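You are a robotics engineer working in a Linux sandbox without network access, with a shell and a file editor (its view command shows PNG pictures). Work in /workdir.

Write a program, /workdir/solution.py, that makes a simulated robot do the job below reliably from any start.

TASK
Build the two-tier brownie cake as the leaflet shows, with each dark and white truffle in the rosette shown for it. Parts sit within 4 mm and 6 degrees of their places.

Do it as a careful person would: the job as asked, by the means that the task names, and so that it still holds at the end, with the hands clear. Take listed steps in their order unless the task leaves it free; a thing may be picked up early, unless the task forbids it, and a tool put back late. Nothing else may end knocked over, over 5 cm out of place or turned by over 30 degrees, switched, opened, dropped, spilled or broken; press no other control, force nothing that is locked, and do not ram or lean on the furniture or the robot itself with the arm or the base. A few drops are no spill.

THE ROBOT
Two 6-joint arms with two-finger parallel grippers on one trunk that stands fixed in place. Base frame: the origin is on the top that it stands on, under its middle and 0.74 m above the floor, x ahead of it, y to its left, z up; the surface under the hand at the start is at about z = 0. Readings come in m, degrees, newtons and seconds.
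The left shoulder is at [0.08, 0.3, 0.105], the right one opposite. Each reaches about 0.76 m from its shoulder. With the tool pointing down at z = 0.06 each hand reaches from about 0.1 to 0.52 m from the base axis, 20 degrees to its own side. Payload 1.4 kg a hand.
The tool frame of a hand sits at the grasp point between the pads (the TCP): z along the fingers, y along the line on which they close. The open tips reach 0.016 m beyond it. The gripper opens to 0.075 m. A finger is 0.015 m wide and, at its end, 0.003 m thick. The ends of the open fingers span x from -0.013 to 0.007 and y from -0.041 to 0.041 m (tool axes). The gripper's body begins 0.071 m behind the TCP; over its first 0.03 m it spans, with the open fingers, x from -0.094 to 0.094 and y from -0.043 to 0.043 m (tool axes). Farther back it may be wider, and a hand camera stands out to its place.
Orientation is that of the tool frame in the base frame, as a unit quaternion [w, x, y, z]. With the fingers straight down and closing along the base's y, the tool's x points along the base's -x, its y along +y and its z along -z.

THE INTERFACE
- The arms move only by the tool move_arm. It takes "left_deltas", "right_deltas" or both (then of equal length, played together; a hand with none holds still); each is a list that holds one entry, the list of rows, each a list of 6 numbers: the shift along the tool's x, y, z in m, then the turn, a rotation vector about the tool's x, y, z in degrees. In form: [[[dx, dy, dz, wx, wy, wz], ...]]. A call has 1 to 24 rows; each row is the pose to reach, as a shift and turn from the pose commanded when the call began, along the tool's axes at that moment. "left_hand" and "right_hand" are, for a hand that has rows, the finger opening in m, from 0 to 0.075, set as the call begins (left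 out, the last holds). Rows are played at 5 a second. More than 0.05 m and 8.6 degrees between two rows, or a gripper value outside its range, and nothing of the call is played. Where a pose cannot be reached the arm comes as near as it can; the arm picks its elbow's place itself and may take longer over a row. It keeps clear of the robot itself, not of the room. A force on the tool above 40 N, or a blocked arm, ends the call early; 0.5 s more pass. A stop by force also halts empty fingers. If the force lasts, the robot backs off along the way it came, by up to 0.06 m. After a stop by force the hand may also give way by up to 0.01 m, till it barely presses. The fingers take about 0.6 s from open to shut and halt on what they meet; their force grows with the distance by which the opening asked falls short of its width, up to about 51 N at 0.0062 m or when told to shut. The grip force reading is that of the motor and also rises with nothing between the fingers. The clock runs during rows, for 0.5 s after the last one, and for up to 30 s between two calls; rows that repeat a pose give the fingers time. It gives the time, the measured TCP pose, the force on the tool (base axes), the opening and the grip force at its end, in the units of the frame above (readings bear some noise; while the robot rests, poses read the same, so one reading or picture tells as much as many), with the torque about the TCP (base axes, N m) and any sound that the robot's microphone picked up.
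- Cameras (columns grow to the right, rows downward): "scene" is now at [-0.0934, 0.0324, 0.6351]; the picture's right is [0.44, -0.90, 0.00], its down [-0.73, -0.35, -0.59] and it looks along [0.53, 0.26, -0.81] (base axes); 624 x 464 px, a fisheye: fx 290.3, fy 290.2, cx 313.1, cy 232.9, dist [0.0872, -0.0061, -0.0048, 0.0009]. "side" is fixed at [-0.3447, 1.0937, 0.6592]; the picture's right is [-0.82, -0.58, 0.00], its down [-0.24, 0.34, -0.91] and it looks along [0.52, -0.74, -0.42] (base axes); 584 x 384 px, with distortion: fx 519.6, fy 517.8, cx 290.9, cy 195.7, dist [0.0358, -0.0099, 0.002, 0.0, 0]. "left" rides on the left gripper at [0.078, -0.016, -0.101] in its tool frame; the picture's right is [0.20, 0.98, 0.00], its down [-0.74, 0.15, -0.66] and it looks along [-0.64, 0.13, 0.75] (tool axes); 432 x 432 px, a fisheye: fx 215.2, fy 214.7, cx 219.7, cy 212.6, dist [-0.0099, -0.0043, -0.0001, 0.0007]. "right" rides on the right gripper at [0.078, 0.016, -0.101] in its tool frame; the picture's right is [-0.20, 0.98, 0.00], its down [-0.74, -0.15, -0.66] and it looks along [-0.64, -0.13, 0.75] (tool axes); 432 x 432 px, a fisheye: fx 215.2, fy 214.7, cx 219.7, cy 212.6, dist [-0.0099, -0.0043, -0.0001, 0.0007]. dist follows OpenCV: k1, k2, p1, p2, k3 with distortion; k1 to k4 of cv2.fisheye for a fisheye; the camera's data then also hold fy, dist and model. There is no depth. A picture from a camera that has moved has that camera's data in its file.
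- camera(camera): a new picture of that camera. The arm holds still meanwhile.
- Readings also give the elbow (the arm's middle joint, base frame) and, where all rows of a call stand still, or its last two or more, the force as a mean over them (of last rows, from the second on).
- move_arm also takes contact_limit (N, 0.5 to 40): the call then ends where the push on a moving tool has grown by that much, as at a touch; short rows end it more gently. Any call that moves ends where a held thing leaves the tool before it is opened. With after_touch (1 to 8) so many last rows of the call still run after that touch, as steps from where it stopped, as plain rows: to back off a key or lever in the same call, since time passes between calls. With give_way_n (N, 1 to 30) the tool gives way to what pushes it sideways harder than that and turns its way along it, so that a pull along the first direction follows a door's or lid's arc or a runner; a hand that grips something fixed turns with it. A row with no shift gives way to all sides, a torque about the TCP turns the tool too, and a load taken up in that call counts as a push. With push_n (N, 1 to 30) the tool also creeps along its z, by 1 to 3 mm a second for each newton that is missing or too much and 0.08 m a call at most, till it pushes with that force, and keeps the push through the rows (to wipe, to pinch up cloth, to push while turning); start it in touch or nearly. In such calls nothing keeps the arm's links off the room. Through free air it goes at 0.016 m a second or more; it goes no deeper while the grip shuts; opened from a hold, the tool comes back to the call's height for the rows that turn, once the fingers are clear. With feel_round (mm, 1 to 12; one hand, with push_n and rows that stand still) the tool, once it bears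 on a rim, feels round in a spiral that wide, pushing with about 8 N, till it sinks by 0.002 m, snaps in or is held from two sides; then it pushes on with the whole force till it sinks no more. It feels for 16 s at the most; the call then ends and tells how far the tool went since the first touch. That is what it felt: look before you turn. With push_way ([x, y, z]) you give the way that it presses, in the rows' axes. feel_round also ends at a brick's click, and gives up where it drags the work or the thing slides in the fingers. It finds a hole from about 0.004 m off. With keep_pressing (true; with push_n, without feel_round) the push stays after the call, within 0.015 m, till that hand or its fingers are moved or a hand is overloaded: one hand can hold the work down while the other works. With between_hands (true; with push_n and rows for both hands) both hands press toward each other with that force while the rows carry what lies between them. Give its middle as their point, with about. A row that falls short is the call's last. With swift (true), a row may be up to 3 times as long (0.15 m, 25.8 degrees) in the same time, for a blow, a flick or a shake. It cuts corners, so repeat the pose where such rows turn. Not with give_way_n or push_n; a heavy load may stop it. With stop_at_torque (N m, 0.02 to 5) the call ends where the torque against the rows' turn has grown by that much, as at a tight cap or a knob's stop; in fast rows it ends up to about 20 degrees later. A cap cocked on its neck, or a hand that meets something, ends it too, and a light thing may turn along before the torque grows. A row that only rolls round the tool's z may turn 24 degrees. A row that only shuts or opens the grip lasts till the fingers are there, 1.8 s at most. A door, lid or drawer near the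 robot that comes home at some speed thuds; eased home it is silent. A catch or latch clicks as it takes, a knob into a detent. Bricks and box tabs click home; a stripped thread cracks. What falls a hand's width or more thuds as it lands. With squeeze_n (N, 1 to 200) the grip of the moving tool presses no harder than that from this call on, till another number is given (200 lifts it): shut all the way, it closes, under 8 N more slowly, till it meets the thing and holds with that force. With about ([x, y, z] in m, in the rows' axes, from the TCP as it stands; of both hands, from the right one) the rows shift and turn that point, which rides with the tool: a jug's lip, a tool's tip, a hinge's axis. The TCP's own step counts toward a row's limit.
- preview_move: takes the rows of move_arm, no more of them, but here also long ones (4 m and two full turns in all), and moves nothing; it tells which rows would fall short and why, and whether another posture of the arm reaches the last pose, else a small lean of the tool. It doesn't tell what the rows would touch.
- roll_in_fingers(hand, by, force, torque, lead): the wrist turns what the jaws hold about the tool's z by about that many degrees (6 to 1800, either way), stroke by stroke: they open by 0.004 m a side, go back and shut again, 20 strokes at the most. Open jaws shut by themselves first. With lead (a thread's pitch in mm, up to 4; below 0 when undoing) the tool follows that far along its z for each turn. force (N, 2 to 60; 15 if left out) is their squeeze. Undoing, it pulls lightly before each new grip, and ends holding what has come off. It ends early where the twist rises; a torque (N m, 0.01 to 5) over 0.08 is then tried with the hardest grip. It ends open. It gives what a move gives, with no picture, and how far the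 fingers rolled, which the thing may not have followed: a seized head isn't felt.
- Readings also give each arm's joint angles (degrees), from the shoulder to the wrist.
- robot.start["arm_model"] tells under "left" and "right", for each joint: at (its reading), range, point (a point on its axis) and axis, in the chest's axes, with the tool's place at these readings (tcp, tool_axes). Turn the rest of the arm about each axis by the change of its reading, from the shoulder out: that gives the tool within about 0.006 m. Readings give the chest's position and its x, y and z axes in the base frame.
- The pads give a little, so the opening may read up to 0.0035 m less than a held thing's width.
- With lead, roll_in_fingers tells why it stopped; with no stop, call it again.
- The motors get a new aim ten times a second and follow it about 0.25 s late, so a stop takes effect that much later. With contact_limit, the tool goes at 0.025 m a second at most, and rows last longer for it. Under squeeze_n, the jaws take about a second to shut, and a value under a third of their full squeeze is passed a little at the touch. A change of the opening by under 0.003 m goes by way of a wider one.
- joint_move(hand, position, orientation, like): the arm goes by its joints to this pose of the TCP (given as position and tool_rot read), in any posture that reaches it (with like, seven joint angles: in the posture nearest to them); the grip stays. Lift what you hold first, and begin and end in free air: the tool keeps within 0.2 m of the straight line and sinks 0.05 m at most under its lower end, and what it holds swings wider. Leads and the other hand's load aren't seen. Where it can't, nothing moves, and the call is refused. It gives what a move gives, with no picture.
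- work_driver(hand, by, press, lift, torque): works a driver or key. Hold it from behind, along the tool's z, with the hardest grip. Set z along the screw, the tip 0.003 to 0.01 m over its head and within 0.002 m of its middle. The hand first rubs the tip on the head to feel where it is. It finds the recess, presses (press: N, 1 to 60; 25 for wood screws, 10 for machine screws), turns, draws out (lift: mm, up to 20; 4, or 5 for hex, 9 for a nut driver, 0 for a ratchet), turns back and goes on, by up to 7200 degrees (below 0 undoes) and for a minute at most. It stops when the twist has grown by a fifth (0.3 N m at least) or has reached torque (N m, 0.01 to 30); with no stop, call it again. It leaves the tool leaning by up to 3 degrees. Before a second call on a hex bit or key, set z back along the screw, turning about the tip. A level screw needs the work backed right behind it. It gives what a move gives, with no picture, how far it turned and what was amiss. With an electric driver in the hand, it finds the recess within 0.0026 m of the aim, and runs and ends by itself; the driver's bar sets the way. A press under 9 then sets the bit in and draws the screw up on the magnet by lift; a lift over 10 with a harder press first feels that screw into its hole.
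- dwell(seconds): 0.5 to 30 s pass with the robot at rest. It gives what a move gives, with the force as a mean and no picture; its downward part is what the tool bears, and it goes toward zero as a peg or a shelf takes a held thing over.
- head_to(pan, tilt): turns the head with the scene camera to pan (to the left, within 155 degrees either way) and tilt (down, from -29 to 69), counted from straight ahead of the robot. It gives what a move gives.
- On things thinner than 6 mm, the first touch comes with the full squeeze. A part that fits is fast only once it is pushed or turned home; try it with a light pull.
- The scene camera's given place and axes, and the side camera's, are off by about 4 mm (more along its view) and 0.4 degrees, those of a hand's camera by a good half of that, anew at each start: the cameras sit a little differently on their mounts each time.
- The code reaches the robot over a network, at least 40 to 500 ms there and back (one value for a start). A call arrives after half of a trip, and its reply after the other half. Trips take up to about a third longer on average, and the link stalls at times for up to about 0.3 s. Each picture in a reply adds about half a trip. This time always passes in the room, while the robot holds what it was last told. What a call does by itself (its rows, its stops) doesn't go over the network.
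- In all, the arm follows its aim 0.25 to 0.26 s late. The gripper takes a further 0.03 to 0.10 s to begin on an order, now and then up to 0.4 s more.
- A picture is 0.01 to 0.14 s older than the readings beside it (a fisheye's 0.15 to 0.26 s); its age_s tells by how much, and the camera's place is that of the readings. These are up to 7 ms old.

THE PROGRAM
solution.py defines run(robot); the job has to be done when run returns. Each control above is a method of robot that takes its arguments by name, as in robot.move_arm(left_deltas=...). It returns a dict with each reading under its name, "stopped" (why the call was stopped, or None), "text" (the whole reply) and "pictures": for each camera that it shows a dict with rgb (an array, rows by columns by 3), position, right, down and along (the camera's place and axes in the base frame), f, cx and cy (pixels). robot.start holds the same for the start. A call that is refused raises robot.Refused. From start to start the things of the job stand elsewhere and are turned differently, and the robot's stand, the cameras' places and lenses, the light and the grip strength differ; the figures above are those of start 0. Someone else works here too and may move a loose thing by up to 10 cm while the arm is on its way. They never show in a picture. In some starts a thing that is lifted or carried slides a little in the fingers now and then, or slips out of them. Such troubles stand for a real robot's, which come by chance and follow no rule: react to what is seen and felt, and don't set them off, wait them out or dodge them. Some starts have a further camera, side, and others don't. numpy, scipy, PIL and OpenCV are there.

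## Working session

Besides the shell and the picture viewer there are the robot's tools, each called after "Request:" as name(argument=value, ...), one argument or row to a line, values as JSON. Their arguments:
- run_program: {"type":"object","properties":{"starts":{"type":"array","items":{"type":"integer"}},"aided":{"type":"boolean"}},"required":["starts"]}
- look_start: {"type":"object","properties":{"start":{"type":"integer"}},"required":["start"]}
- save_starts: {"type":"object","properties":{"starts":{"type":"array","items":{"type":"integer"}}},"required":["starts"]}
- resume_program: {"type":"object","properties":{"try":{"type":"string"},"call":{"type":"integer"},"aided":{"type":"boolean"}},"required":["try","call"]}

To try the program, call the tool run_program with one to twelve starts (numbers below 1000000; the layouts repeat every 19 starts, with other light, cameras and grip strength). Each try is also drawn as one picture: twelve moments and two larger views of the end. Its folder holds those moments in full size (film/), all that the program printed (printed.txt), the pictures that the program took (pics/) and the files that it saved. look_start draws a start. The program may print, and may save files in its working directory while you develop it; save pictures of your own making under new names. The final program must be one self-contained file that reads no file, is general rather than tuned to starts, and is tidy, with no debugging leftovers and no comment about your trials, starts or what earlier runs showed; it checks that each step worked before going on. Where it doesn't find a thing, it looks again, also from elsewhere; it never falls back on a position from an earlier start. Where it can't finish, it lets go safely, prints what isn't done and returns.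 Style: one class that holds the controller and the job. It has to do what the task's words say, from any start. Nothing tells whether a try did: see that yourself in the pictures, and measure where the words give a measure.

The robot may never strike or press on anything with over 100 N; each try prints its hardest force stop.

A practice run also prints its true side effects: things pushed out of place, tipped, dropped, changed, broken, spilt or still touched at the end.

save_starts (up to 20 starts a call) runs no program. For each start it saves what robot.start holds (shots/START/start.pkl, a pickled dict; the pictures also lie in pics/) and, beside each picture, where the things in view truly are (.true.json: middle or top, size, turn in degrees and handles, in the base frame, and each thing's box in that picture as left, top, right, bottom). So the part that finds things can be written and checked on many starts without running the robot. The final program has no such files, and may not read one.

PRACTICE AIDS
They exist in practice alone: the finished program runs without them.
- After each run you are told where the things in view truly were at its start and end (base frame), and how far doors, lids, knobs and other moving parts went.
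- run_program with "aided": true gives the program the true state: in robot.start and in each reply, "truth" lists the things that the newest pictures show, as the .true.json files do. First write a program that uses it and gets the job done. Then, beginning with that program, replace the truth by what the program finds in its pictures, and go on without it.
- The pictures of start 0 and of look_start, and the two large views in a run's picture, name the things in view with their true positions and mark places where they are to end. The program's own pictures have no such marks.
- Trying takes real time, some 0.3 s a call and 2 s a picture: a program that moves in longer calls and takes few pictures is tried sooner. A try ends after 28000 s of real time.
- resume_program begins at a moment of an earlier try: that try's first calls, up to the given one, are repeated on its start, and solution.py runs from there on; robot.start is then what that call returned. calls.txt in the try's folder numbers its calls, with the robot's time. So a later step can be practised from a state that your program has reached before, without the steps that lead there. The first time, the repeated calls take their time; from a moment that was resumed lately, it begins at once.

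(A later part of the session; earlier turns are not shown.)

```bash
cd /workdir && cat src/e_motion.py
```

```text
# ------------------------------------------------------------------ the controller and the job

class Trouble(Exception):
    """A step did not work; the caller looks again and tries anew."""


class CakeBuilder:
    def __init__(self, robot):
        self.robot = robot
        self.random = np.random.default_rng(0)
        self.arms = [make_arm(name, robot.start) for name in ("left", "right")]
        self.note(robot.start)
        self.scene_errors = np.zeros(6)
        self.things = [Record(kind=sort, base=None) for sort in LOOSE]
        self.things += [Record(kind=sort, base=self.the(on), local=local, home=(self.the(on), local)) for sort, on, local in STORED]
        self.cake = self.the(CAKE)
        doubts = [ARM_DOUBT, ARM_DOUBT, spread(5, 0.45)] + [LOST] * len(self.things)
        self.doubt = np.diag(np.concatenate(doubts) ** 2)
        slots = np.split(np.arange(len(self.doubt)), np.cumsum([len(part) for part in doubts]))
        self.arms[0].slots, self.arms[1].slots, self.scene_slots = slots[:3]
        for thing, own in zip(self.things, slots[3:]):
            vars(thing).update(slots=own, T=None, last=None, site=None, failed=[], fallen=False)
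        self.greys = {}
        self.unchecked = None

    # -------------------------------------------------------------- where the things are

    def the(self, sort):
        return next(thing for thing in self.things if thing.kind is sort)

    def is_held(self, thing):
        return any(thing is arm.held for arm in self.arms)

    def missing(self):
        return [thing for thing in self.things if thing.T is None and thing.base is None and not self.is_held(thing)]

    def put(self, thing, T, base=None):
        """Notes a thing's new pose, on the table or on a base that it then moves with; None if it is not known."""
        thing.last = thing.last if thing.T is None else thing.T[:3, 3]
        thing.T, thing.base, thing.site = T, base, None
        thing.local = None if base is None else inverse(base.T) @ T
        self.doubt[thing.slots] = self.doubt[:, thing.slots] = 0
        self.doubt[thing.slots, thing.slots] = LOST ** 2
        self.settle()

    def settle(self):
        for thing in self.things:
            if thing.base is not None:
                thing.T = None if thing.base.T is None else thing.base.T @ thing.local

    def bodies(self, *but):
        """All things whose place is known, those in a hand too."""
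        poses = [(thing, thing.T) for thing in self.things if thing.T is not None]
        poses += [(arm.held, self.tool(arm) @ arm.grip) for arm in self.arms if arm.held]
        return [placed(body, T) for thing, T in poses if not any(thing is one for one in but) for body in thing.kind.bodies]

    def around_it(self, thing):
        """The bodies that may hide a thing, apart from its own screens."""
        return self.bodies(thing, *[part for part in self.things if part.base is thing and thing.kind in FIXTURES])

    # -------------------------------------------------------------- readings

    def call(self, control, **arguments):
        try:
            reply = getattr(self.robot, control)(**arguments)
        except self.robot.Refused as refusal:
            raise Trouble(f"{control} was refused: {refusal}") from None
        self.note(reply)
        return reply

    def note(self, reply):
        """Takes the motors' angles from the joint readings, refined by the tool's pose; both are rounded."""
        for arm in self.arms:
            if f"{arm.name}_position" in reply:
                turn = Rotation.from_quat(np.roll(reply[f"{arm.name}_tool_rot"], -1)).as_rotvec()
                arm.reading = pose(reply[f"{arm.name}_position"], turn)
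                arm.angles = list(reply[f"{arm.name}_joint angles"])
                arm.width, arm.force = reply[f"{arm.name}_grip_width"], reply[f"{arm.name}_grip_force"]
                angles, grain = np.array(arm.angles)[JOINTS], spread(0.05, 0.035)
                effect, miss = levers(arm, angles) / grain, gap(arm.reading, read_tool(arm, angles)) / grain
                self.locate(arm, angles + np.linalg.solve(effect @ effect.T + np.eye(6) / 0.04 ** 2, effect @ miss))

    def locate(self, arm, motors):
        """The links follow the motors only once the play between them is taken up."""
        arm.motors = motors
        arm.aim = arm.aim if arm.synced else motors
        arm.q = arm.q.clip(motors - PLAY, motors + PLAY)

    def tool(self, arm):
        return true_tool(arm, arm.q)

    def other(self, arm):
        return self.arms[arm is self.arms[0]]

    # -------------------------------------------------------------- moving

    def sync(self, arm):
        """Rows count from the pose last commanded; a move by joints makes that pose known."""
        aim = arm.motors
        T = read_tool(arm, aim)
        self.call("joint_move", hand=arm.name, position=T[:3, 3].tolist(), like=arm.angles,
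                  orientation=np.roll(Rotation.from_matrix(T[:3, :3]).as_quat(), 1).tolist())
        arm.aim, arm.synced = aim, True

    def play(self, arm, aims, opening=None, **options):
        """Sends the motors through these aims, one row each, or more where a step is long."""
        if opening is not None:
            arm.opening = float(np.clip(opening, 0, OPEN))
            options[f"{arm.name}_hand"] = arm.opening
        aims = np.vstack([arm.aim, aims])
        poses = read_tool(arm, aims)
        steps = gap(poses[1:], poses[:-1])
        counts = 1 + np.maximum(np.linalg.norm(steps[:, :3], axis=1) / 0.046, np.linalg.norm(steps[:, 3:], axis=1) / 0.14)
        aims = np.vstack([np.linspace(a, b, int(n) + 1)[1:] for a, b, n in zip(aims, aims[1:], counts)])
        for first in range(0, len(aims), 24):
            part = aims[first:first + 24]
            rows = gap(inverse(read_tool(arm, arm.aim)) @ read_tool(arm, part), np.eye(4)) / ([1] * 3 + [DEG] * 3)
            for aim in part:
                arm.aim, arm.q = aim, arm.q.clip(aim - 2 * FRICTION - PLAY, aim + 2 * FRICTION + PLAY)
            reply = self.call("move_arm", **{f"{arm.name}_deltas": [rows.tolist()]}, **options)
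            short = " ".join(str(reply[key]) for key in reply if "out of reach" in key)
            arm.refused += [part[int(row) - 1] for row in re.findall(r"row (\d+): the arm would meet the robot's body", short)]
            if reply["stopped"] or short:
                arm.aim, arm.synced = arm.motors, False
                raise Trouble(f"the {arm.name} arm stopped: {reply['stopped'] or short}")

    def drive(self, arm, path, rest=3, free=True, **options):
        """Follows the postures, aiming each joint ahead by as much as its friction has lately held it back.

        Only a move that is free of any touch, and comes to rest, tells about the friction.
        """
        if not arm.synced:
            self.sync(arm)
        last, aims = arm.q, [arm.aim]
        for q in path:
            moving = np.abs(q - last) > 0.05
            arm.way, last = np.where(moving, np.sign(q - last), arm.way), np.where(moving, q, last)
            aims.append(np.where(moving, last + arm.sag + arm.way * (arm.friction + PLAY), aims[-1]))
        self.play(arm, aims[1:] + aims[-1:] * rest, **options)
        if rest and free:
            lag = (arm.aim - arm.motors - arm.sag - arm.way * arm.friction).clip(-0.3, 0.3) * (aims[-1] != aims[0])
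            arm.sag = (arm.sag + 0.35 * lag).clip(-0.5, 0.5)
            arm.friction = (arm.friction + 0.2 * lag * arm.way).clip(0.6 * FRICTION, 1.5 * FRICTION)

    def slide(self, arm, goal, step=0.012, **options):
        """Moves the tool straight to the goal."""
        start = self.tool(arm)
        way = gap(goal, start)
        count = int(max(np.linalg.norm(way[:3]) / step, np.linalg.norm(way[3:]) / (4 * DEG))) + 1
        parts = np.linspace(0, 1, count + 1)[1:, None]
        poses = pose(start[:3, 3] + parts * way[:3], parts * way[3:]) @ pose(-start[:3, 3]) @ start
        path, _ = solve(arm, poses, arm.q)
        if leeway(arm, path).min() < min(-1.5, leeway(arm, arm.q) - 0.5):
            raise Trouble(f"the {arm.name} arm cannot reach there")
        self.drive(arm, path, **options)

    def line_up(self, arm, goal, point, turn_deg, height):
        """Creeps on, that high over the goal, until lowering the shoulder alone takes this point of the tool there.

        A joint that starts jerks, the more so if it has to turn back; so as few of them move as will do.
        """
        grain = spread(0.4, [1.5, 1.5, turn_deg])
        choices = np.array([(a, 1, *b) for a, *b in product((0, 1), repeat=5)])
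        for _ in range(6):
            T, effect = self.tool(arm), levers(arm, arm.q, point) / grain
            miss = np.r_[(carry(goal, point[None]) - carry(T, point[None]))[0], gap(goal, T)[3:]] / grain
            steps = miss @ np.linalg.pinv(effect * choices[..., None])
            jerks = np.where(steps * arm.way > 0, 0.06, 0.09 + PLAY / 4) * choices * [1, 0, 1, 1, 1, 1]
            best = (((miss - steps @ effect) ** 2).sum(1) + jerks ** 2 @ (effect ** 2).sum(1)).argmin()
            self.say("  lu", (miss - miss[2] / effect[1, 2] * effect[1]) * grain * ([1e3] * 3 + [57] * 3), "h %.1f" % (-miss[2] * .4), steps[best], level=3)  #DEV
            if best == 0 or np.linalg.norm(miss - steps[0] @ effect) < 1.5:
                break
            step = steps[best]
            step[1] += height / grain[2] / effect[1, 2]
            step[1] *= abs(step[1]) > 0.25
            self.drive(arm, [arm.q + step])

    def sink(self, arm, point, z):
        """Lowers this point of the tool to the height z by the shoulder alone, which does not stray sideways."""
        drop = z - carry(self.tool(arm), point[None])[0, 2]
        step = np.eye(6)[1] * drop / levers(arm, arm.q, point)[1, 2]
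        self.drive(arm, np.linspace(arm.q, arm.q + step, int(abs(drop) / 0.003) + 2)[1:], free=False)

    def set_fingers(self, arm, opening, rows=3, **options):
        """Opens or shuts the fingers with the motors at ease, so that the hand does not spring, and waits for them."""
        if not arm.synced:
            self.sync(arm)
        for count in (rows, 2, 2, 2):
            self.play(arm, [arm.motors + arm.sag] * count, opening, **options)
            if arm.force > 3 if opening == 0 else abs(arm.width - arm.opening) < 2 * MM:
                break

    # -------------------------------------------------------------- finding a way

    def room(self, arm, q, opening, load=None, but=(), later=False):
        """The least room round the arm in each of the postures q; later, the other arm will be parked."""
        balls = arm_balls(arm, q, opening, load)
        pole = np.minimum(to_line(balls[..., :3], *POLE[:2]) - 0.025, to_line(balls[..., :3], *POLE[1:]) - 0.06)
        room = np.minimum(clearance(balls, self.bodies(arm.held, *but) + [POLE_FOOT]),
                          (np.minimum(balls[..., 2], pole) - balls[..., 3])[..., 2:].min(-1))
        mate = arm_balls(self.other(arm), PARKED if later else self.other(arm).q, OPEN)
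        mate, own = mate[mate[:, 3] > 0.012], balls[..., np.r_[:PALM, PALM:balls.shape[-2]:3], :]
        apart = (cdist(own[..., :3].reshape(-1, 3), mate[:, :3]) - mate[:, 3]).min(1).reshape(own.shape[:-1]) - own[..., 3]
        return np.min([room, 1.5 * (self_room(arm, q) - 6 * MM), apart.min(-1) - (0.04 if later else 0.025)], 0)

    def load(self, sort, grip):
        return np.c_[carry(grip, sort.balls[:, :3]), sort.balls[:, 3]]

    def room_now(self, arm, q):
        """The same with the fingers and their load as they are."""
        return self.room(arm, q, arm.width, self.load(arm.held.kind, arm.grip) if arm.held else None)

    def travel(self, arm, goal, opening=None):
        """Takes the arm to the posture goal along the shortest way found that keeps clear; the fingers widen only there."""
        load = self.load(arm.held.kind, arm.grip) if arm.held else None
        wider = opening is not None and opening > arm.opening
        weights = np.array([1, 1.2, 1, 0.7, 0.6, 0.5])
        floor = 0.1 if self.missing() else 0.05

        def rooms(path):
            """The room to all that is known, and the height over whatever may stand on the table unknown."""
            balls = arm_balls(arm, path, arm.width, load)[:, WRIST:]
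            return np.array([self.room_now(arm, path), (balls[..., 2] - balls[..., 3]).min(1) - floor])

        ends = rooms(np.array([arm.q, goal]))
        if ends[0, 1] < 0:
            raise Trouble(f"there is no room for the {arm.name} arm where it is to go")

        def trace(corners, step):
            run = np.r_[0, np.cumsum(np.linalg.norm(np.diff(corners, axis=0) * weights, axis=1) + 1e-6)]
            at = run[-1] * step(run[-1])
            return np.stack([np.interp(at, run, column) for column in corners.T], 1), at

        def is_clear(corners, margin):
            for spacing in (8, 1.5):
                path, at = trace(corners, lambda length: np.linspace(0, 1, int(length / spacing) + 2))
                needed = np.minimum(ends[:, :1] + at * 0.8 * MM, ends[:, 1:] + (at[-1] - at) * 0.8 * MM).clip(None, margin)
                if (rooms(path) < needed - 1.5 * MM).any():
                    return False
            return True

        raises = np.array([[0, -a, a * k, -a * m, 0, 0] for a in (6, 13, 22, 34) for k, m in ((0, 0), (0.7, 0.3))] + [[0] * 6])
        plain = [np.array([arm.q, arm.q + a, goal + b, goal]) for a, b in product(raises, raises)]
        odd = [np.array([arm.q, arm.q + a, (arm.q + goal) / 2 + c, goal + b, goal]) for a, b, c in zip(
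            self.random.choice(raises, 150), self.random.choice(raises, 150),
            self.random.normal([0, -25, 10, -15, 0, 0], [25, 15, 20, 20, 10, 20], (150, 6)))]
        for margin, ways in ((0.025, plain), (0.025, odd), (0.012, plain + odd)):
            ways = [way for way in ways if leeway(arm, way).min() >= min(0, leeway(arm, way[[0, -1]]).min())]
            for way in sorted(ways, key=lambda way: np.linalg.norm(np.diff(way, axis=0) * weights, axis=1).sum()):
                if is_clear(way, margin):
                    path, _ = trace(way, lambda length: (1 - np.cos(np.linspace(0, np.pi, int(length / 3.2) + 3)[1:])) / 2)
                    self.drive(arm, path, opening=None if wider else opening)
                    if wider:
                        self.play(arm, [arm.aim] * 2, opening)
                    return
        raise Trouble(f"no clear way for the {arm.name} arm")

    def park(self, arm, swing=0):
        """Folds the arm away, raised or swung outward if something tall stands under it."""
        goals = PARKED + [[swing + out, 0, -rise, rise, 0, 0] for out in (0, -25, -50) for rise in (0, 15, 30)]
        goal = goals[self.room_now(arm, goals).clip(None, 0.04).argmax()]
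        if np.abs(arm.q - goal).max() > 4:
            self.travel(arm, goal)

    def rise(self, arm, height):
        """Raises the tool straight up or, where that is out of reach, by the shoulder."""
        goal = lifted(self.tool(arm), height)
        if solve(arm, goal, arm.q)[1]:
            self.slide(arm, goal, free=False)
        else:
            self.sink(arm, np.zeros(3), goal[2, 3])

    def go(self, arm, q, opening=None):
        self.park(self.other(arm))
        self.travel(arm, q, opening)
```

```bash
cd /workdir && cat src/f_look.py src/g_handle.py
```

```text
    # -------------------------------------------------------------- looking

    def eye(self, arm, source, errors):
        """A camera's true pose: a hand camera's from the arm's posture, the scene camera's from its given pose."""
        if arm is None:
            return source @ pose(errors[..., :3], errors[..., 3:])
        return true_tool(arm, source, errors) @ arm.mount @ pose(errors[..., 12:15], errors[..., 15:])

    def look(self, arm=None, masked=True):
        """A view from this arm's hand, or from the head."""
        name = arm.name if arm else "scene"
        picture = self.call("camera", camera=name)["pictures"][name]
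        given = camera_pose(picture)
        if arm:
            arm.mount = inverse(arm.reading) @ given if arm.mount is None else arm.mount
            self.doubt[arm.slots[:6], arm.slots[:6]] += 0.02 ** 2
            self.locate(arm, solve(arm, given @ inverse(arm.mount), arm.motors, read_tool, 3)[0])
        view = make_view(picture, given)
        view.arm, view.source = arm, arm.q if arm else given
        self.refresh(view)
        for each in self.arms if masked else []:
            balls = arm_balls(each, each.q, each.width)[:ELBOW + 3 if each is arm else None]
            balls = np.vstack([balls, beads(50, (0, 0, 20), (0, 0, 70)) + np.r_[each.points[0, :2], 0, 0]])
            distances = np.linalg.norm(balls[:, :3] - view.T[:3, 3], axis=1)
            sizes = view.focus[0] * (balls[:, 3] + (0.006 if each.calibrated else 0.014)) / distances
            for pixel, size in zip(project(view, balls[:, :3]), sizes):
                cv2.circle(view.blind, tuple(pixel.clip(-5000, 5000).astype(int).tolist()), int(size) + 1, 1, -1)
        grey = table_grey(view, self.bodies())
        self.greys[name] = self.greys.get(name, np.full(3, 128)) if grey is None else grey
        view.hue = hues(view.tone, self.greys[name])
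        return view

    def refresh(self, view):
        arm = view.arm
        view.T = self.eye(arm, view.source, arm.errors if arm else self.scene_errors)
        if arm:
            view.tool = true_tool(arm, view.source)
            view.bodies = hand_bodies(view.tool, arm.width)

    def learn(self, view, thing, fit):
        """A Kalman step on the errors of arms and cameras and on the things' places, from one view of one thing."""
        arm = view.arm
        errors = arm.errors if arm else self.scene_errors
        own = np.r_[arm.slots if arm else self.scene_slots, thing.slots]
        seen = inverse(view.T) @ fit.T

        def nudged(T, change):
            return upright(T[:3, 3] + change * [1, 1, 0], change[..., 2] / DEG) @ pose(-T[:3, 3]) @ T

        def misfit(x):
            return gap(self.eye(arm, view.source, errors + x[..., :-3]) @ seen, nudged(thing.T, x[..., -3:]))

        loose = spread(0.3, 0.06) if thing is self.cake else spread(8, 2) if thing.kind is LEAFLET else spread(0.5 if arm else 3, 0.3)
        noise = np.linalg.inv(fit.info + np.eye(6)) * (1 if thing is self.cake else 2) + np.diag(loose ** 2)
        for moved in (False, True):
            doubt = self.doubt.copy()
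            doubt[thing.slots, thing.slots] += moved * LOST ** 2
            x = np.zeros(len(doubt))
            for _ in range(3):
                slope = (misfit(x[own] + 1e-5 * np.eye(len(own))) - misfit(x[own])).T / 1e-5
                surprise = slope @ x[own] - misfit(x[own])
                wander = slope[:, :6] * (0.07 if arm else 0)
                expected = slope @ doubt[np.ix_(own, own)] @ slope.T + noise + wander @ wander.T
                gain = doubt[:, own] @ slope.T @ np.linalg.inv(expected)
                x = gain @ surprise
            fit.surprise = surprise @ np.linalg.solve(expected, surprise); fit.moved = moved
            if fit.surprise < 40:
                self.doubt = doubt - gain @ expected @ gain.T
                self.scene_errors = self.scene_errors + x[self.scene_slots]
                for each in self.arms:
                    each.errors = each.errors + x[each.slots]
                for each in self.things:
                    each.T = None if each.T is None else nudged(each.T, x[each.slots])
                self.settle()
                self.refresh(view)
                fit.T = view.T @ seen
                return True
        return False

    def see(self, view, thing, rough=False):
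        """Finds the thing near its known place and learns from it; returns its pose as this view shows it, or None."""
        sort, bodies = thing.kind, self.around_it(thing)
        if thing.base is not None and thing.base.kind in FIXTURES:
            T = self.see(view, thing.base)
            return None if T is None else T @ thing.local
        near = spread([5, 5, 2], [0.6, 0.6, 3]), lambda: level_moves(view, thing.T, 0.013)
        far = near[0], lambda: level_moves(view, thing.T, 0.04, TWISTS)
        wide = spread(30, 6), lambda: camera_swings(view, thing.T)
        fixture = view.arm and sort in FIXTURES
        for doubt, moves in [wide] if rough else [near, wide] if view.arm and sort is CAKE else [near, far] if fixture else [near]:
            fit = match(view, sort, thing.T, doubt, bodies, moves())
            self.last = fit  #DEV
            if fit.score < (0.7 if fixture else 0.5) or fit.share < (0.12 if sort is CAKE else 0.3):
                continue
            if thing.base is not None:
                return fit.T
            if colouring(view, sort, fit.T, bodies) > 0.25 and self.learn(view, thing, fit):
                steady = match(view, sort, thing.T, spread([2, 2, 0.6], [0.15, 0.15, 1]), bodies)
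                return steady.T if steady.score > 0.5 else fit.T
        return None

    def review(self, view):
        """Follows the things on the table that this view shows, drops those that are gone and looks for the missing."""
        for thing in self.things:
            if thing.T is None or thing.base is not None or (view.arm and thing.kind is LEAFLET):
                continue
            points, bodies = carry(thing.T, thing.kind.patches[0][0]), self.around_it(thing)
            close = not view.arm or np.linalg.norm(thing.T[:3, 3] - view.T[:3, 3]) < 0.35
            if close and visible(view, points, bodies, 4 * MM).mean() > 0.7 and self.see(view, thing) is None:
                gone = colouring(view, thing.kind, thing.T, bodies) < 0.35 or not (view.arm or thing is self.cake)
                other = None if gone else sighting(view, thing.kind, bodies)
                if gone or other and np.linalg.norm(gap(other.T, thing.T)[:3]) > 0.013:
                    self.say("GONE", thing.kind.name, thing.T[:3, 3] * 1e3)  #DEV
                    self.put(thing, None)
        for thing in self.missing():
            if thing.kind.ring is None:
                self.see_at_home(view, thing)
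            elif fit := sighting(view, thing.kind, self.bodies()):
                self.say("found", thing.kind.name, fit.T[:3, 3] * 1e3, "m%.2f s%.2f h%.2f" % (fit.merit, fit.score, fit.share), level=2)  #DEV
                self.put(thing, upright(fit.T[:3, 3] * [1, 1, 0], heading(fit.T[:3, 0])))
                self.learn(view, thing, fit)

    def see_at_home(self, view, thing):
        """Finds a lost part again if this view shows, from nearby, that it has dropped back into its rack or holder."""
        store, local = thing.home
        if store.T is not None and np.linalg.norm(store.T[:3, 3] - view.T[:3, 3]) < 0.35:
            T = store.T @ local
            fit = match(view, thing.kind, T, spread([2, 2, 1.5], 2), self.bodies(), level_moves(view, T, 0.006))
            self.say("home", thing.kind.name, "s%.2f h%.2f c%.2f" % (fit.score, fit.share, colouring(view, thing.kind, fit.T, self.bodies())))  #DEV
            if fit.score > 0.65 and fit.share > 0.35 and colouring(view, thing.kind, fit.T, self.bodies()) > 0.25:
                self.put(thing, T, store)

    def survey(self):
        """Looks over the table from the head, and from the hands, swinging the arms about while anything is missing."""
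        ready = [arm for arm in self.arms if arm.calibrated]
        for swing in (0, -60, -95, -30, 50) if ready else (0, -60):
            for arm in self.arms:
                self.park(arm, swing)
            for arm in [None] + ready:
                self.review(self.look(arm))
                if not self.missing():
                    return

    def search(self, thing):
        """Looks closely for a missing thing: where it was last, then all over the table."""
        places = table_points(0.2, (0.16, 0.6), (-0.45, 0.76))
        for place in places if thing.last is None else [thing.last, *places]:
            arm = self.nearer(place)
            if thing.T is None and self.face(arm, place, 0, 20, 0.13):
                self.review(self.look(arm))
        self.require(thing)

    def nearer(self, place):
        """The arm that has this place at the handier distance."""
        return min(self.arms, key=lambda arm: abs(np.linalg.norm(place - arm.points[0]) - 0.36))

    def require(self, thing):
        if thing.T is None:
            raise Trouble(f"the {thing.kind.name} is not to be seen")

    def face(self, arm, target, turn, pitch, distance, slope=38):
        """Brings the hand's camera, clear of everything, to see the target nearly as wished; tells whether it could."""
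        distances, asides = (0.06, 0.09, 0.11, 0.13, 0.16, 0.2, 0.25, 0.32, 0.39), (0.035, -0.02, -0.07, -0.14)
        wishes = np.array(list(product(range(-90, 91, 15), range(0, 61, 10), asides, [0], distances)))
        poses = pointing(target, heading(target - arm.points[0]) + wishes[:, 0], wishes[:, 1]) @ pose(-wishes[:, 2:])
        q, good = solve(arm, poses)
        good &= q[:, 2] > BENT
        good[good] = self.room(arm, q[good], OPEN, later=True) > (0.025 if arm.calibrated else 0.045)
        if not good.any():
            return False
        steep = np.arcsin(unit(carry(poses, LENS)[:, 0] - target)[:, 2]) / DEG
        costs = np.abs(wishes - [turn, pitch, 0.035, 0, distance]) @ [0.5, 1, 100, 0, 400] + 5 * (slope - steep).clip(0)
        self.go(arm, q[good][(costs + self.random.uniform(0, 10, len(q)))[good].argmin()], OPEN)
        return True

    def see_rest(self, thing):
        """Finds how a fallen truffle lies, which only shows from low down and from two sides.

        One that is upside down is taken for an upright one that still counts as fallen.
        """
        arm, scores = self.nearer(thing.T[:3, 3]), 0.08 * np.eye(len(RESTS))[0]
        middle = waist(thing.T)
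        for turn in (-45, 45):
            self.face(arm, middle[:3, 3], turn, 50, 0.06, slope=15)
            view, doubt = self.look(arm), spread([4, 4, 1], [0.6, 0.6, 8])
            fits = [match(view, thing.kind, T, doubt, self.bodies(thing), level_moves(view, T, 0.015), middle) for T in middle @ RESTS]
            scores += [fit.score * fit.share for fit in fits]
            self.say("rest", np.array([fit.score * 100 for fit in fits]).round(), "h%.2f" % fits[0].share, "elev %.0f" % (np.arcsin(unit(view.T[:3, 3] - middle[:3, 3])[2]) / DEG), self.versus(thing.kind, thing.T))  #DEV
        rest = scores.argmax()
        if scores[rest] < 1:
            self.put(thing, None)
            raise Trouble(f"the {thing.kind.name} is not where it was")
        facing = upright(-WAIST, heading(middle[:3, 3] - arm.points[0]))
        self.put(thing, waist(fits[rest].T) @ (RESTS[rest] if rest > 1 else facing))
        thing.fallen = rest > 0

    def calibrate(self, arm):
        """Learns the arm's errors by viewing the cake from several sides."""
        wishes = [(0, 20, 0.12), (-60, 10, 0.11), (60, 10, 0.11), (45, 40, 0.12), (0, 0, 0.09), (-45, 40, 0.12), (0, 40, 0.2)]
        seen = 0
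        for wish in wishes + wishes[:3]:
            self.face(arm, self.cake.T[:3, 3] + CAKE_TOP * UP, *wish)
            if self.see(self.look(arm), self.cake, rough=seen < 3) is None:
                self.say("cake not seen %.2f %.2f" % (self.last.score, self.last.share))  #DEV
                self.survey()
                self.require(self.cake)
            else:
                seen += 1
            if seen == len(wishes):
                break
        arm.calibrated, arm.lessons = seen >= 3, arm.lessons + 1

    # -------------------------------------------------------------- planning a move

    def strain(self, arm, poses, heights, opening, but, load=None, shut=None):
        """How awkward these tool poses are, each also raised by the heights; infinite where one cannot be had.

        The load must be clear at the last height, and the fingers, when shut to that width, at the first.
        """
        stack = np.stack([lifted(poses, height) for height in heights], 1)
        q, good = solve(arm, stack)
        good = (good & (q[..., 2] > BENT)).all(1)
        cost = np.full(len(poses), np.inf)
        if good.any():
            kept = q[good]
            room = self.room(arm, kept, opening, but=but, later=True).min(1)
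            if load is not None:
                room = np.minimum(room, self.room(arm, kept[:, -1], opening, load, but, later=True))
            if shut is not None:
                room = np.minimum(room, self.room(arm, kept[:, 0], shut, but=but, later=True))
            reach = np.linalg.norm(poses[good, :2, 3] - arm.points[0, :2], axis=1)
            cost[good] = ((kept[:, 0, 5] / 70) ** 2 + ((kept[:, 0, 4] - 90) / 30) ** 2 + (reach / 0.48) ** 4
                          + (10 - leeway(arm, kept).min(1)).clip(0) / 4 + (BENT + 12 - kept[..., 2].min(1)).clip(0) / 6
                          + (12 - room / MM).clip(0) / 3 + 10 * (room < 2 * MM) + 10 * (leeway(arm, kept).min(1) < 1.5)
                          + np.where(room > 0.5 * MM, 0, np.inf))
        return cost, q[:, -1]

    def grasps(self, thing):
        """The ways to take the thing, the easiest first; they are sought more finely if at first there are none."""
        sort, T, found = thing.kind, thing.T, []
        foot = waist(T)[:3, 3] - WAIST - 4 * MM * UP if thing.fallen else T[:3, 3]
        for step in (15, 5):
            steps = (180, step * 4 / 15) if sort is PLAQUE or thing.fallen else (step, step * 8 / 15)
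            yaws, pitches = np.array(list(product(np.arange(0, 360, steps[0]), np.arange(-48, 73, steps[1])))).T
            rise = sort.tips + (5 * np.cos(pitches * DEG) + 8 * np.abs(np.sin(pitches * DEG))) * MM
            poses = pointing(foot + np.outer(rise, UP), heading(T[:3, 1]) - 90 + yaws, pitches) @ pose([MM, 0, -11 * MM])
            for arm in self.arms:
                costs, above = self.strain(arm, poses, [2 * MM, hover(sort) / 2, hover(sort)], gape(sort), [thing], shut=sort.width)
                costs += ((pitches - 8) / 22) ** 2 + 50 * (not arm.calibrated)
                for failure in thing.failed:
                    costs += 10 * (failure.arm is arm) * (np.linalg.norm(gap(poses, failure.grasp)[:, 3:], axis=1) < 20 * DEG)
                found += [Record(cost=costs[k], thing=thing, arm=arm, grasp=poses[k], grip=inverse(poses[k]) @ T, above=above[k])
                          for k in np.flatnonzero(np.isfinite(costs))]
            if found:
                break
        return sorted(found, key=lambda way: way.cost)

    def landings(self, arm, thing, grip, seats, entry):
        """How awkward it is to put the thing, held with this grip, in each of the seats."""
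        sort = thing.kind
        heights = [6 * MM, entry + 0.01, max(entry + APPROACH, sort.height - sort.tips + 0.008)]
        return self.strain(arm, seats @ inverse(grip), heights, sort.width + LETTING_GO, [thing],
                           self.load(sort, grip), sort.width)[0]

    def plan(self, ways, seats, entry):
        """Of these ways to take a thing, the one that most easily brings it to one of the seats; or None."""
        best, tried = None, set()
        for way in ways:
            grip = way.arm.name, *(way.grip[:3, 0 if way.thing.kind is PLAQUE else 2] * 2).round(1)
            if grip not in tried and not (best and way.cost > best.cost):
                tried.add(grip)
                cost = way.cost + self.landings(way.arm, way.thing, way.grip, seats, entry).min()
                if cost < (best.cost if best else np.inf):
                    best = Record(**{**vars(way), "cost": cost, "seats": seats})
        return best

    def free_spots(self, thing, near):
        """Poses in which the thing can be left on the table, with room for the fingers: for each spot all its turns."""
        places = table_points(0.045, (0.16, 0.5), (-0.45, 0.46))
        size = np.linalg.norm(thing.kind.balls[:, :2], axis=1).max() + thing.kind.balls[0, 3]
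        balls = np.c_[places + 0.01 * UP, np.full(len(places), size)]
        places = places[clearance(balls[:, None], self.bodies(thing)) > 0.035]
        detours = np.linalg.norm(places - [0.3, 0, 0], axis=1) + 0.5 * np.linalg.norm(places - near, axis=1)
        return upright(places[np.argsort(detours)[:16], None], np.arange(0.0, 360, 20))

    def relay(self, thing, seats, entry):
        """The first of two moves by way of the table, for a thing that no grasp takes easily to its seats; or None."""
        best, ways = None, self.grasps(thing)
        for turns in self.free_spots(thing, thing.T[:3, 3]) if ways else []:
            for spots in turns[::2, None] if thing.kind is PLAQUE else [turns]:
                second = self.plan(self.grasps(Record(kind=thing.kind, T=spots[0], failed=[], fallen=False)), seats, entry)
                first = second and (not best or second.cost < best.cost) and self.plan(ways, spots, 0)
                if first:
                    first.cost = max(first.cost, second.cost)
                    best = easiest([best, first])
            if best and best.cost < AWKWARD / 2:
                break
        return best

    # -------------------------------------------------------------- picking up

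    def pick(self, plan):
        arm, thing, sort = plan.arm, plan.thing, plan.thing.kind
        thing.failed.append(plan)
        self.go(arm, plan.above, gape(sort))
        for last in (False, True):
            view = self.look(arm)
            if not last:
                self.review(view)
            T = None if thing.T is None else self.see(view, thing)
            self.tell("see", thing, T)  #DEV
            if T is None and thing.T is not None and (thing.base is None or thing.base.kind in FIXTURES):
                self.put(thing.base or thing, None)
                self.review(view)
            if T is None or np.linalg.norm(gap(T, plan.grasp @ plan.grip)[:3]) > 0.025:
                raise Trouble(f"the {sort.name} is not where it was")
            grasp = pose(carry(T, sort.tips * UP[None])[0] - carry(thing.T, sort.tips * UP[None])[0]) @ thing.T @ inverse(plan.grip)
            if self.room(arm, solve(arm, lifted(grasp, 2 * MM), arm.q)[0], gape(sort), but=[thing]) < -2 * MM:
                raise Trouble(f"there is no room round the {sort.name}")
            if not last:
                self.slide(arm, lifted(grasp, hover(sort) - 0.012))
        self.slide(arm, lifted(grasp, 0.008), step=0.008)
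        for _ in range(3):
            self.slide(arm, grasp, step=0.004)
            if np.abs(gap(self.tool(arm), grasp)[:3]).max() < 1.2 * MM:
                break
        self.say("at grasp", gap(self.tool(arm), grasp) * ([1e3] * 3 + [57] * 3), level=2)  #DEV
        grip = centred(inverse(self.tool(arm)) @ T, sort)
        self.set_fingers(arm, 0, rows=7, squeeze_n=sort.squeeze)
        if not sort.width - 5 * MM < arm.width < sort.width + 3 * MM:
            raise Trouble(f"the fingers did not close on the {sort.name}")
        self.put(thing, None)
        arm.held, arm.grip, arm.taken = thing, grip, grip
        self.slide(arm, lifted(self.tool(arm), 0.02), step=0.005, rest=0, free=False)
        self.rise(arm, hover(sort) - 0.02)
        thing.failed.pop()

    def see_load(self, view, pressed=False):
        """Measures how the held thing sits between the fingers.

        One camera cannot tell a slide downward from a shift toward it. So the fit keeps close to the grip
        as it was taken, unless the thing has clearly slid, or was pressed on something and may have swung.
        """
        arm, sort = view.arm, view.arm.held.kind
        if arm.width < sort.width - 5 * MM:
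            raise Trouble(f"the {sort.name} has slipped out")
        axes = upright(view.tool[:3, 3], heading(view.tool[:3, 1]) - 90)

        def fit(level, down, swing, shifts, swings=(0,)):
            T = view.tool @ arm.taken
            moves = pose(block(shifts[0], (0,), shifts[1])[:, None], np.outer(swings, [0, DEG, 0])).reshape(-1, 4, 4)
            shade = [placed(SHADED_TOP, T)] if sort is PILLAR else []
            found = match(view, sort, T, spread([level, 0.5, down], [0.6, swing, 0.6]), self.bodies(arm.held) + shade,
                          axes @ moves @ inverse(axes), axes, 0.6 * MM)
            self.say("  load", gap(inverse(axes) @ found.T, inverse(axes) @ T) * ([1e3] * 3 + [57] * 3), "s%.2f h%.2f w%.1f" % (found.score, found.share, arm.width * 1e3), self.versus(sort, found.T), level=2)  #DEV
            return found

        near = np.arange(-3, 3.1, 0.5)
        best = fit(3, 0.7, 5, (2 * near, [0]), 2 * near) if pressed else fit(1.2, 1, 1.5, (near, [0]))
        if not pressed:
            slid = fit(0.5, 8, 0.5, ([0], np.arange(-20, 0, 0.5)))
            strayed = np.linalg.norm(gap(best.T, view.tool @ arm.taken)[:3]) / MM
            if (view.tool @ arm.taken - slid.T)[2, 3] > 3.5 * MM and slid.score > max(best.score + 0.08 - 0.05 * strayed, 0.5):
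                self.say("SLID", (view.tool @ arm.taken - slid.T)[2, 3] * 1e3)  #DEV
                best, pressed = slid, True
        if best.score > 0.4:
            arm.grip = inverse(view.tool) @ best.T
            arm.taken = arm.grip if pressed else arm.taken

    def see_sockets(self, arm):
        """Shows the plate's underside to the other hand, to learn how its three sockets are turned."""
        mate, plans = self.other(arm), []
        for place in block((240, 310), np.array([0, 70, 140]) * arm.side, (230, 260, 290)):
            toward = heading(mate.points[0] - place)
            yaws, pitches = np.array(list(product(toward + 180 + np.arange(-45, 46, 15), (80, 90, 100)))).T
            tools = pointing(place, yaws, pitches) @ pose([0.05, 0, -0.085])
            more, viewing = self.strain(mate, tools, [0], OPEN, [])
            more += ((pitches - 95) / 20) ** 2
            ways, leans, spins = np.array(list(product(toward + np.arange(-75, 76, 25), (15, 28), range(0, 360, 30)))).T
            plates = upright(place, ways) @ pose(turn=np.outer(leans, [0, -DEG, 0])) @ upright([0, 0, 0], spins)
            costs, shown = self.strain(arm, plates @ inverse(arm.grip), [0], arm.width, [], self.load(PLATE, arm.grip))
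            slant = np.arccos(plates[:, :3, 2] @ unit(place - (tools @ mate.mount)[:, :3, 3]).T) / DEG
            total = costs[:, None] + more + ((slant - 45).clip(0) / 7) ** 2
            k, m = np.unravel_index(total.argmin(), total.shape)
            self.say("  show", place * 1e3, total[k, m].round(1), slant[k, m].round(), level=3)  #DEV
            plans.append((total[k, m], shown[k], viewing[m]))
        for cost, shown, viewing in sorted(plans, key=lambda plan: plan[0])[:4]:
            if np.isfinite(cost):
                self.go(arm, shown)
                self.see_load(self.look(arm))
                self.travel(mate, viewing, OPEN)
                view, T = self.look(mate, masked=False), self.tool(arm) @ arm.grip
                shifts, yaws = np.linspace(-8, 8, 13) * MM, np.arange(-60.0, 60, 3)
                moves = upright(np.array(list(product(shifts, shifts, [0])))[:, None], yaws).reshape(-1, 4, 4)
                fit = match(view, SOCKETS, T, spread(4, [1.5, 1.5, 60]), [], T @ moves @ inverse(T), T)
                self.say("sockets", gap(inverse(T) @ fit.T, np.eye(4)) * ([1e3] * 3 + [57] * 3), "s%.2f h%.2f yaw %.1f" % (fit.score, fit.share, heading(fit.T[:3, 0])), self.versus(PLATE, fit.T))  #DEV
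                if fit.score > 0.6 and fit.share > 0.6:
                    spin = upright([0, 0, 0], heading((inverse(T) @ fit.T)[:3, 0]))
                    arm.grip, arm.taken = arm.grip @ spin, arm.taken @ spin
                    return
        raise Trouble("the plate's sockets could not be seen")
```

```bash
cd /workdir && cat src/h_place.py; cat chk.py; cat sd; cat ed.py
```

```text
    # -------------------------------------------------------------- putting in place

    def seats(self, site):
        self.require(self.the(site.on))
        return self.the(site.on).T @ site.T @ site.spins

    def see_seat(self, view, site, spin):
        """Where this view shows the place of a part, or None."""
        support = self.the(site.on)
        if support is not self.cake:
            self.see(view, self.cake)
        T = self.see(view, support)
        self.tell("see", support, T)  #DEV
        return None if T is None else T @ site.T @ spin

    def place(self, arm, site):
        thing, seats = arm.held, self.seats(site)
        costs = self.landings(arm, thing, arm.grip, seats, site.entry)
        if not np.isfinite(costs.min()):
            self.set_down(arm)
            raise Trouble(f"the {thing.kind.name} cannot be put in place as it was held")
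        spin, seat = site.spins[costs.argmin()], seats[costs.argmin()]
        self.go(arm, solve(arm, lifted(seat, site.entry + APPROACH) @ inverse(arm.grip))[0])
        for attempt, nudge in enumerate(np.vstack([np.zeros((2, 3)), around(3) * 1.5 * MM, around(3, 60) * 2.5 * MM])):
            for last in (False, True):
                view = self.look(arm)
                self.see_load(view, pressed=attempt > 0 and not last)
                seat = self.see_seat(view, site, spin)
                if seat is None:
                    raise Trouble(f"the {site.on.name} is not where it was")
                if thing.kind is PLAQUE:
                    seat = seat @ pose([-END_ON * np.sign((inverse(seat) @ view.T)[0, 3]), 0, 0])
                goal, foot = pose(nudge) @ lifted(seat, site.entry - 0.003) @ inverse(arm.grip), arm.grip[:3, 3]
                if not last:
                    q = solve(arm, goal, arm.q)[0]
                    self.slide(arm, true_tool(arm, q + np.eye(6)[1] * 0.01 / levers(arm, q, foot)[1, 2]), step=0.005)
            self.line_up(arm, goal, foot, 1.5 if len(site.spins) <= 3 else 8, 0.007)
            self.sink(arm, foot, seat[2, 3] + site.entry - 0.007)
            height = self.lower(arm, seat, site.entry)
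            self.say("seat" if height < SEATED else "BLOCKED", (self.tool(arm) @ arm.grip - seat)[:3, 3] * 1e3)  #DEV
            if height < SEATED:
                break
            # It stands on the rim, which tells how high its foot really is in the hand.
            error = height - site.entry + MM
            arm.taken = arm.grip = inverse(self.tool(arm)) @ lifted(self.tool(arm) @ arm.grip, -0.7 * error * (0.003 < abs(error) < 0.009))
            self.slide(arm, lifted(seat, site.entry + 0.012) @ inverse(arm.grip), step=0.005)
        else:
            raise Trouble(f"the {thing.kind.name} does not go in")
        self.let_go(arm, self.the(site.on).T @ site.T @ spin, self.the(site.on))
        self.unchecked = arm, thing, site, spin
        self.inspect(*self.unchecked)

    def lower(self, arm, seat, entry):
        """Lowers the load step by step till it bears, and wiggles it if it sticks past the rim. Returns its height then."""
        def height():
            return (self.tool(arm) @ arm.grip)[2, 3] - seat[2, 3]

        stalls = 0
        self.say("sunk", (self.tool(arm) @ arm.grip - seat)[:3, 3] * 1e3, level=2)  #DEV
        while -0.002 < height() < entry - 0.0015 and stalls < (2 if height() > 0.0025 else 1):
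            before = height()
            goal = lifted(seat, max(before - 0.007, -0.005)) @ inverse(arm.grip)
            if stalls:
                self.say("  wiggle", height() * 1e3)  #DEV
                circle = pose(np.vstack([around(8)] * 2) * 2 * MM) @ goal
                self.drive(arm, solve(arm, circle, arm.q)[0], rest=0)
            self.slide(arm, goal, step=0.0035, free=False)
            self.say("  down", (self.tool(arm) @ arm.grip - seat)[:3, 3] * 1e3, level=3)  #DEV
            stalls = stalls + 1 if before - height() < 0.002 else 0
        return height()

    def set_down(self, arm, spots=None):
        """Leaves the held thing in the handiest of these poses on the table, or on any free spot."""
        thing = arm.held
        spots = self.free_spots(thing, self.tool(arm)[:3, 3]).reshape(-1, 4, 4) if spots is None else spots
        costs = self.landings(arm, thing, arm.grip, spots, 0)
        if not np.isfinite(costs).any():
            raise Trouble(f"there is no place for the {thing.kind.name} on the table")
        spot = spots[costs.argmin()]
        self.go(arm, solve(arm, lifted(spot, 2 * APPROACH) @ inverse(arm.grip))[0])
        view = self.look(arm)
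        self.see_load(view)
        self.review(view)
        if not np.isfinite(self.landings(arm, thing, arm.grip, spot[None], 0)[0]):
            raise Trouble(f"the place for the {thing.kind.name} is no longer free")
        for height in (0.015, 0.007):
            self.slide(arm, lifted(spot, height) @ inverse(arm.grip), step=0.006)
        if self.lower(arm, spot, APPROACH) > 2 * SEATED:
            raise Trouble(f"the {thing.kind.name} does not come down on the table")
        self.let_go(arm, spot)

    def let_go(self, arm, T, base=None):
        thing = arm.held
        self.set_fingers(arm, 0, rows=1)
        self.put(thing, T, base)
        arm.held = None
        self.set_fingers(arm, thing.kind.width + LETTING_GO, rows=4)
        self.slide(arm, lifted(self.tool(arm), 0.012), step=0.005, rest=0)
        self.rise(arm, thing.kind.height - thing.kind.tips)

    def inspect(self, arm, thing, site, spin):
        """Counts the step as done if the part is seen in its place, from here or else from another side."""
        sort, support, fits = thing.kind, thing.base, []
        self.require(support)
        for turn in (None, 50, -50):
            if turn is not None:
                self.face(arm, thing.T[:3, 3] + sort.height * UP, turn, 20, 0.06)
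            view = self.look(arm)
            seat = self.see_seat(view, site, spin)
            if seat is None:
                continue
            fit = match(view, sort, seat, spread([2.5, 2.5, 1.5], 3), self.bodies(thing), level_moves(view, seat, 0.008))
            self.say("CHECK", thing.kind.name, gap(fit.T, seat) * ([1e3] * 3 + [57] * 3), "s%.2f h%.2f" % (fit.score, fit.share), self.versus(thing.kind, seat))  #DEV
            self.unchecked = None
            if fit.score > (0.75 if sort is PILLAR else 0.5) and fit.share > 0.2:
                if np.linalg.norm(gap(fit.T, seat)[:3]) < 4 * MM and tilt(fit.T) < 5:
                    thing.site = site
                    return
                fits.append(support.T @ site.T @ spin @ inverse(seat) @ fit.T)
        if not self.unchecked:
            self.put(thing, *((fits[-1], support) if fits else (None,)))
        raise Trouble(f"the {sort.name} is not seen in its place")

    # -------------------------------------------------------------- the job

    def turn_over(self, thing):
        """Tips a fallen truffle so far that, let go, it drops on its base or, from upside down, on its side."""
        tipped = pose(1.37 * WAIST, [0, (30 if tilt(thing.T) > 45 else 60) * DEG, 0]) @ pose(-WAIST)
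        ways = self.grasps(thing)
        plan = easiest(self.plan(ways, turns @ tipped, 0) for turns in self.free_spots(thing, thing.T[:3, 3])[:6])
        if plan is None:
            raise Trouble(f"the {thing.kind.name} cannot be turned over")
        self.say("=== TURN", plan.arm.name, "pitch", PITCH(plan), "cost %.1f" % plan.cost)  #DEV
        self.pick(plan)
        self.set_down(plan.arm, plan.seats)

    def parts_for(self, site):
        """The parts that may go to the site, as far as they can be found, and stood up again if they fell."""
        parts = [thing for thing in self.things if thing.kind is site.kind and thing.site is None]
        if any(thing.T is None for thing in parts):
            self.survey()
        if all(thing.T is None for thing in parts):
            self.search(parts[0])
        parts = [thing for thing in parts if thing.T is not None]
        sound = [thing for thing in parts if not thing.fallen]
        if sound:
            return sound
        for _ in range(4):
            self.see_rest(parts[0])
            if not parts[0].fallen:
                return parts[:1]
            self.turn_over(parts[0])
        raise Trouble(f"the {site.kind.name} does not stay upright")

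    def do_step(self, site):
        """Fetches a part for the site and puts it there, or at least brings it nearer."""
        if self.unchecked:
            return self.inspect(*self.unchecked)
        arm = next((arm for arm in self.arms if arm.held), None)
        if arm is None:
            parts, seats = self.parts_for(site), self.seats(site)
            plan = easiest(self.plan(self.grasps(thing), seats, site.entry) for thing in parts)
            if plan is None or plan.cost > AWKWARD:
                first = easiest(self.relay(thing, seats, site.entry) for thing in parts)
                if first and (plan is None or first.cost < plan.cost - 2):
                    self.say("=== RELAY", site.kind.name, first.arm.name, "pitch", PITCH(first), "cost %.1f" % first.cost, first.seats[0, :2, 3] * 1e3)  #DEV
                    self.pick(first)
                    return self.set_down(first.arm, first.seats)
            if plan is None:
                raise Trouble(f"no {site.kind.name} can be taken to its place")
            self.say("===", site.kind.name, plan.arm.name, "pitch", PITCH(plan), "cost %.1f" % plan.cost)  #DEV
            arm = plan.arm
            self.pick(plan)
        if site.kind is PLATE:
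            self.see_sockets(arm)
        self.place(arm, site)

    def recover(self):
        """After trouble: frees the hands of what they do not hold, raises them and looks over the table."""
        for arm in self.arms:
            self.set_fingers(arm, 0 if arm.held else arm.opening, rows=2)
            if arm.held and arm.width < arm.held.kind.width - 5 * MM:
                arm.held.fallen, arm.held = arm.held.kind in (WHITE, DARK), None
            if not arm.held and arm.opening == 0:
                self.set_fingers(arm, arm.width + LETTING_GO)
            if self.room_now(arm, arm.q) < 0.01:
                self.rise(arm, 0.04)
        self.survey()

    def undone(self):
        return [site for site in STEPS if not any(thing.site is site for thing in self.things)]

    def build(self):
        self.call("head_to", pan=0, tilt=54)
        tries, upset = 0, True
        while self.undone() and tries < 10:
            site = self.undone()[0]
            try:
                if upset:
                    self.recover()
                for arm in self.arms:
                    if not arm.calibrated and arm.lessons < 3:
                        self.require(self.cake)
                        self.calibrate(arm)
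                    if arm.held and tries % 4 == 3:
                        self.set_down(arm)
                self.do_step(site)
                upset = False
            except Trouble as trouble:
                self.say("TROUBLE", trouble)  #DEV
                upset = True
            tries = tries + 1 if any(site is one for one in self.undone()) else 0
        self.finish()

    def finish(self):
        """Leaves what is still held on the table, takes the hands away and tells what is not done."""
        for arm, _ in product(self.arms, range(3)):
            try:
                if arm.held:
                    self.set_down(arm)
                self.park(arm)
            except Trouble as trouble:
                print("While clearing away:", trouble)
        if self.undone():
            print("Not done:", ", ".join(site.kind.name for site in self.undone()))
import sys,numpy as np
# line: start | cake x y yaw | 3 pillars x y | plate x y yaw | brownie coffee iced candle x y | plaque x y yaw | D W D W D W x y   (mm)
for l in sys.stdin:
    v=[float(x) for x in l.replace('|',' ').split()]
    if not v: continue
    st,c,yaw=int(v[0]),np.array(v[1:3]),v[3]; a=np.radians(yaw); R=np.array([[np.cos(a),-np.sin(a)],[np.sin(a),np.cos(a)]])
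    loc=lambda p:(np.reshape(p,(-1,2))-c)@R; ring=lambda r,A:r*np.c_[np.cos(np.radians(A)),np.sin(np.radians(A))]
    near=lambda P,Q:np.linalg.norm(P[:,None]-Q,axis=2).min(0).max()
    tr=loc(v[24:36]); w=lambda x,m:(x+m/2)%m-m/2
    print(st,'pillar %.1f plate %.1f/%d deg'%(near(loc(v[4:10]),ring(32.9,[90,210,330])),np.linalg.norm(loc(v[10:12])),w(v[12]-yaw,120)),
      'layers+candle',np.linalg.norm(loc(v[13:21]),axis=1).round(1),'plaque %.1f/%d deg'%(np.linalg.norm(loc(v[21:23])-[0,-86.4]),w(v[23]-yaw,360)),
      'dark %.1f white %.1f'%(near(tr[::2],ring(75.8,[60,180,300])),near(tr[1::2],ring(75.8,[0,120,240]))))
#!/bin/bash
# sd run start maxlevel [from to]
f=$(ls -d /workdir/runs/$(printf %03d $1)_start$2)/said.txt
awk -v L=${3:-1} -v A=${4:-0} -v B=${5:-99999} '{ if (match($0,/^[0-9]\[[0-9]+/)) {l=substr($0,1,1); n=substr($0,3,RLENGTH-2)+0; s=substr($0,2)} else s=$0; if (l<=L && n>=A && n<=B) print s}' $f | sed -E 's/ +/ /g; s/\[ /[/g; s/ \]/]/g; s/\. / /g; s/\.\]/]/g; s/ [0-9]+s\]/]/' | cut -c1-${W:-170}
def sub(f,a,b,n=1):
    f='/workdir/src/'+[x for x in __import__('os').listdir('/workdir/src') if x.startswith(f+'_')][0]
    s=open(f).read(); assert a in s,(f,a); open(f,'w').write(s.replace(a,b,n))
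def cut(f,a,z,b):
    f='/workdir/src/'+[x for x in __import__('os').listdir('/workdir/src') if x.startswith(f+'_')][0]
    s=open(f).read(); i=s.index(a); j=s.index(z,i+1) if z else len(s); open(f,'w').write(s[:i]+b+s[j:])
```

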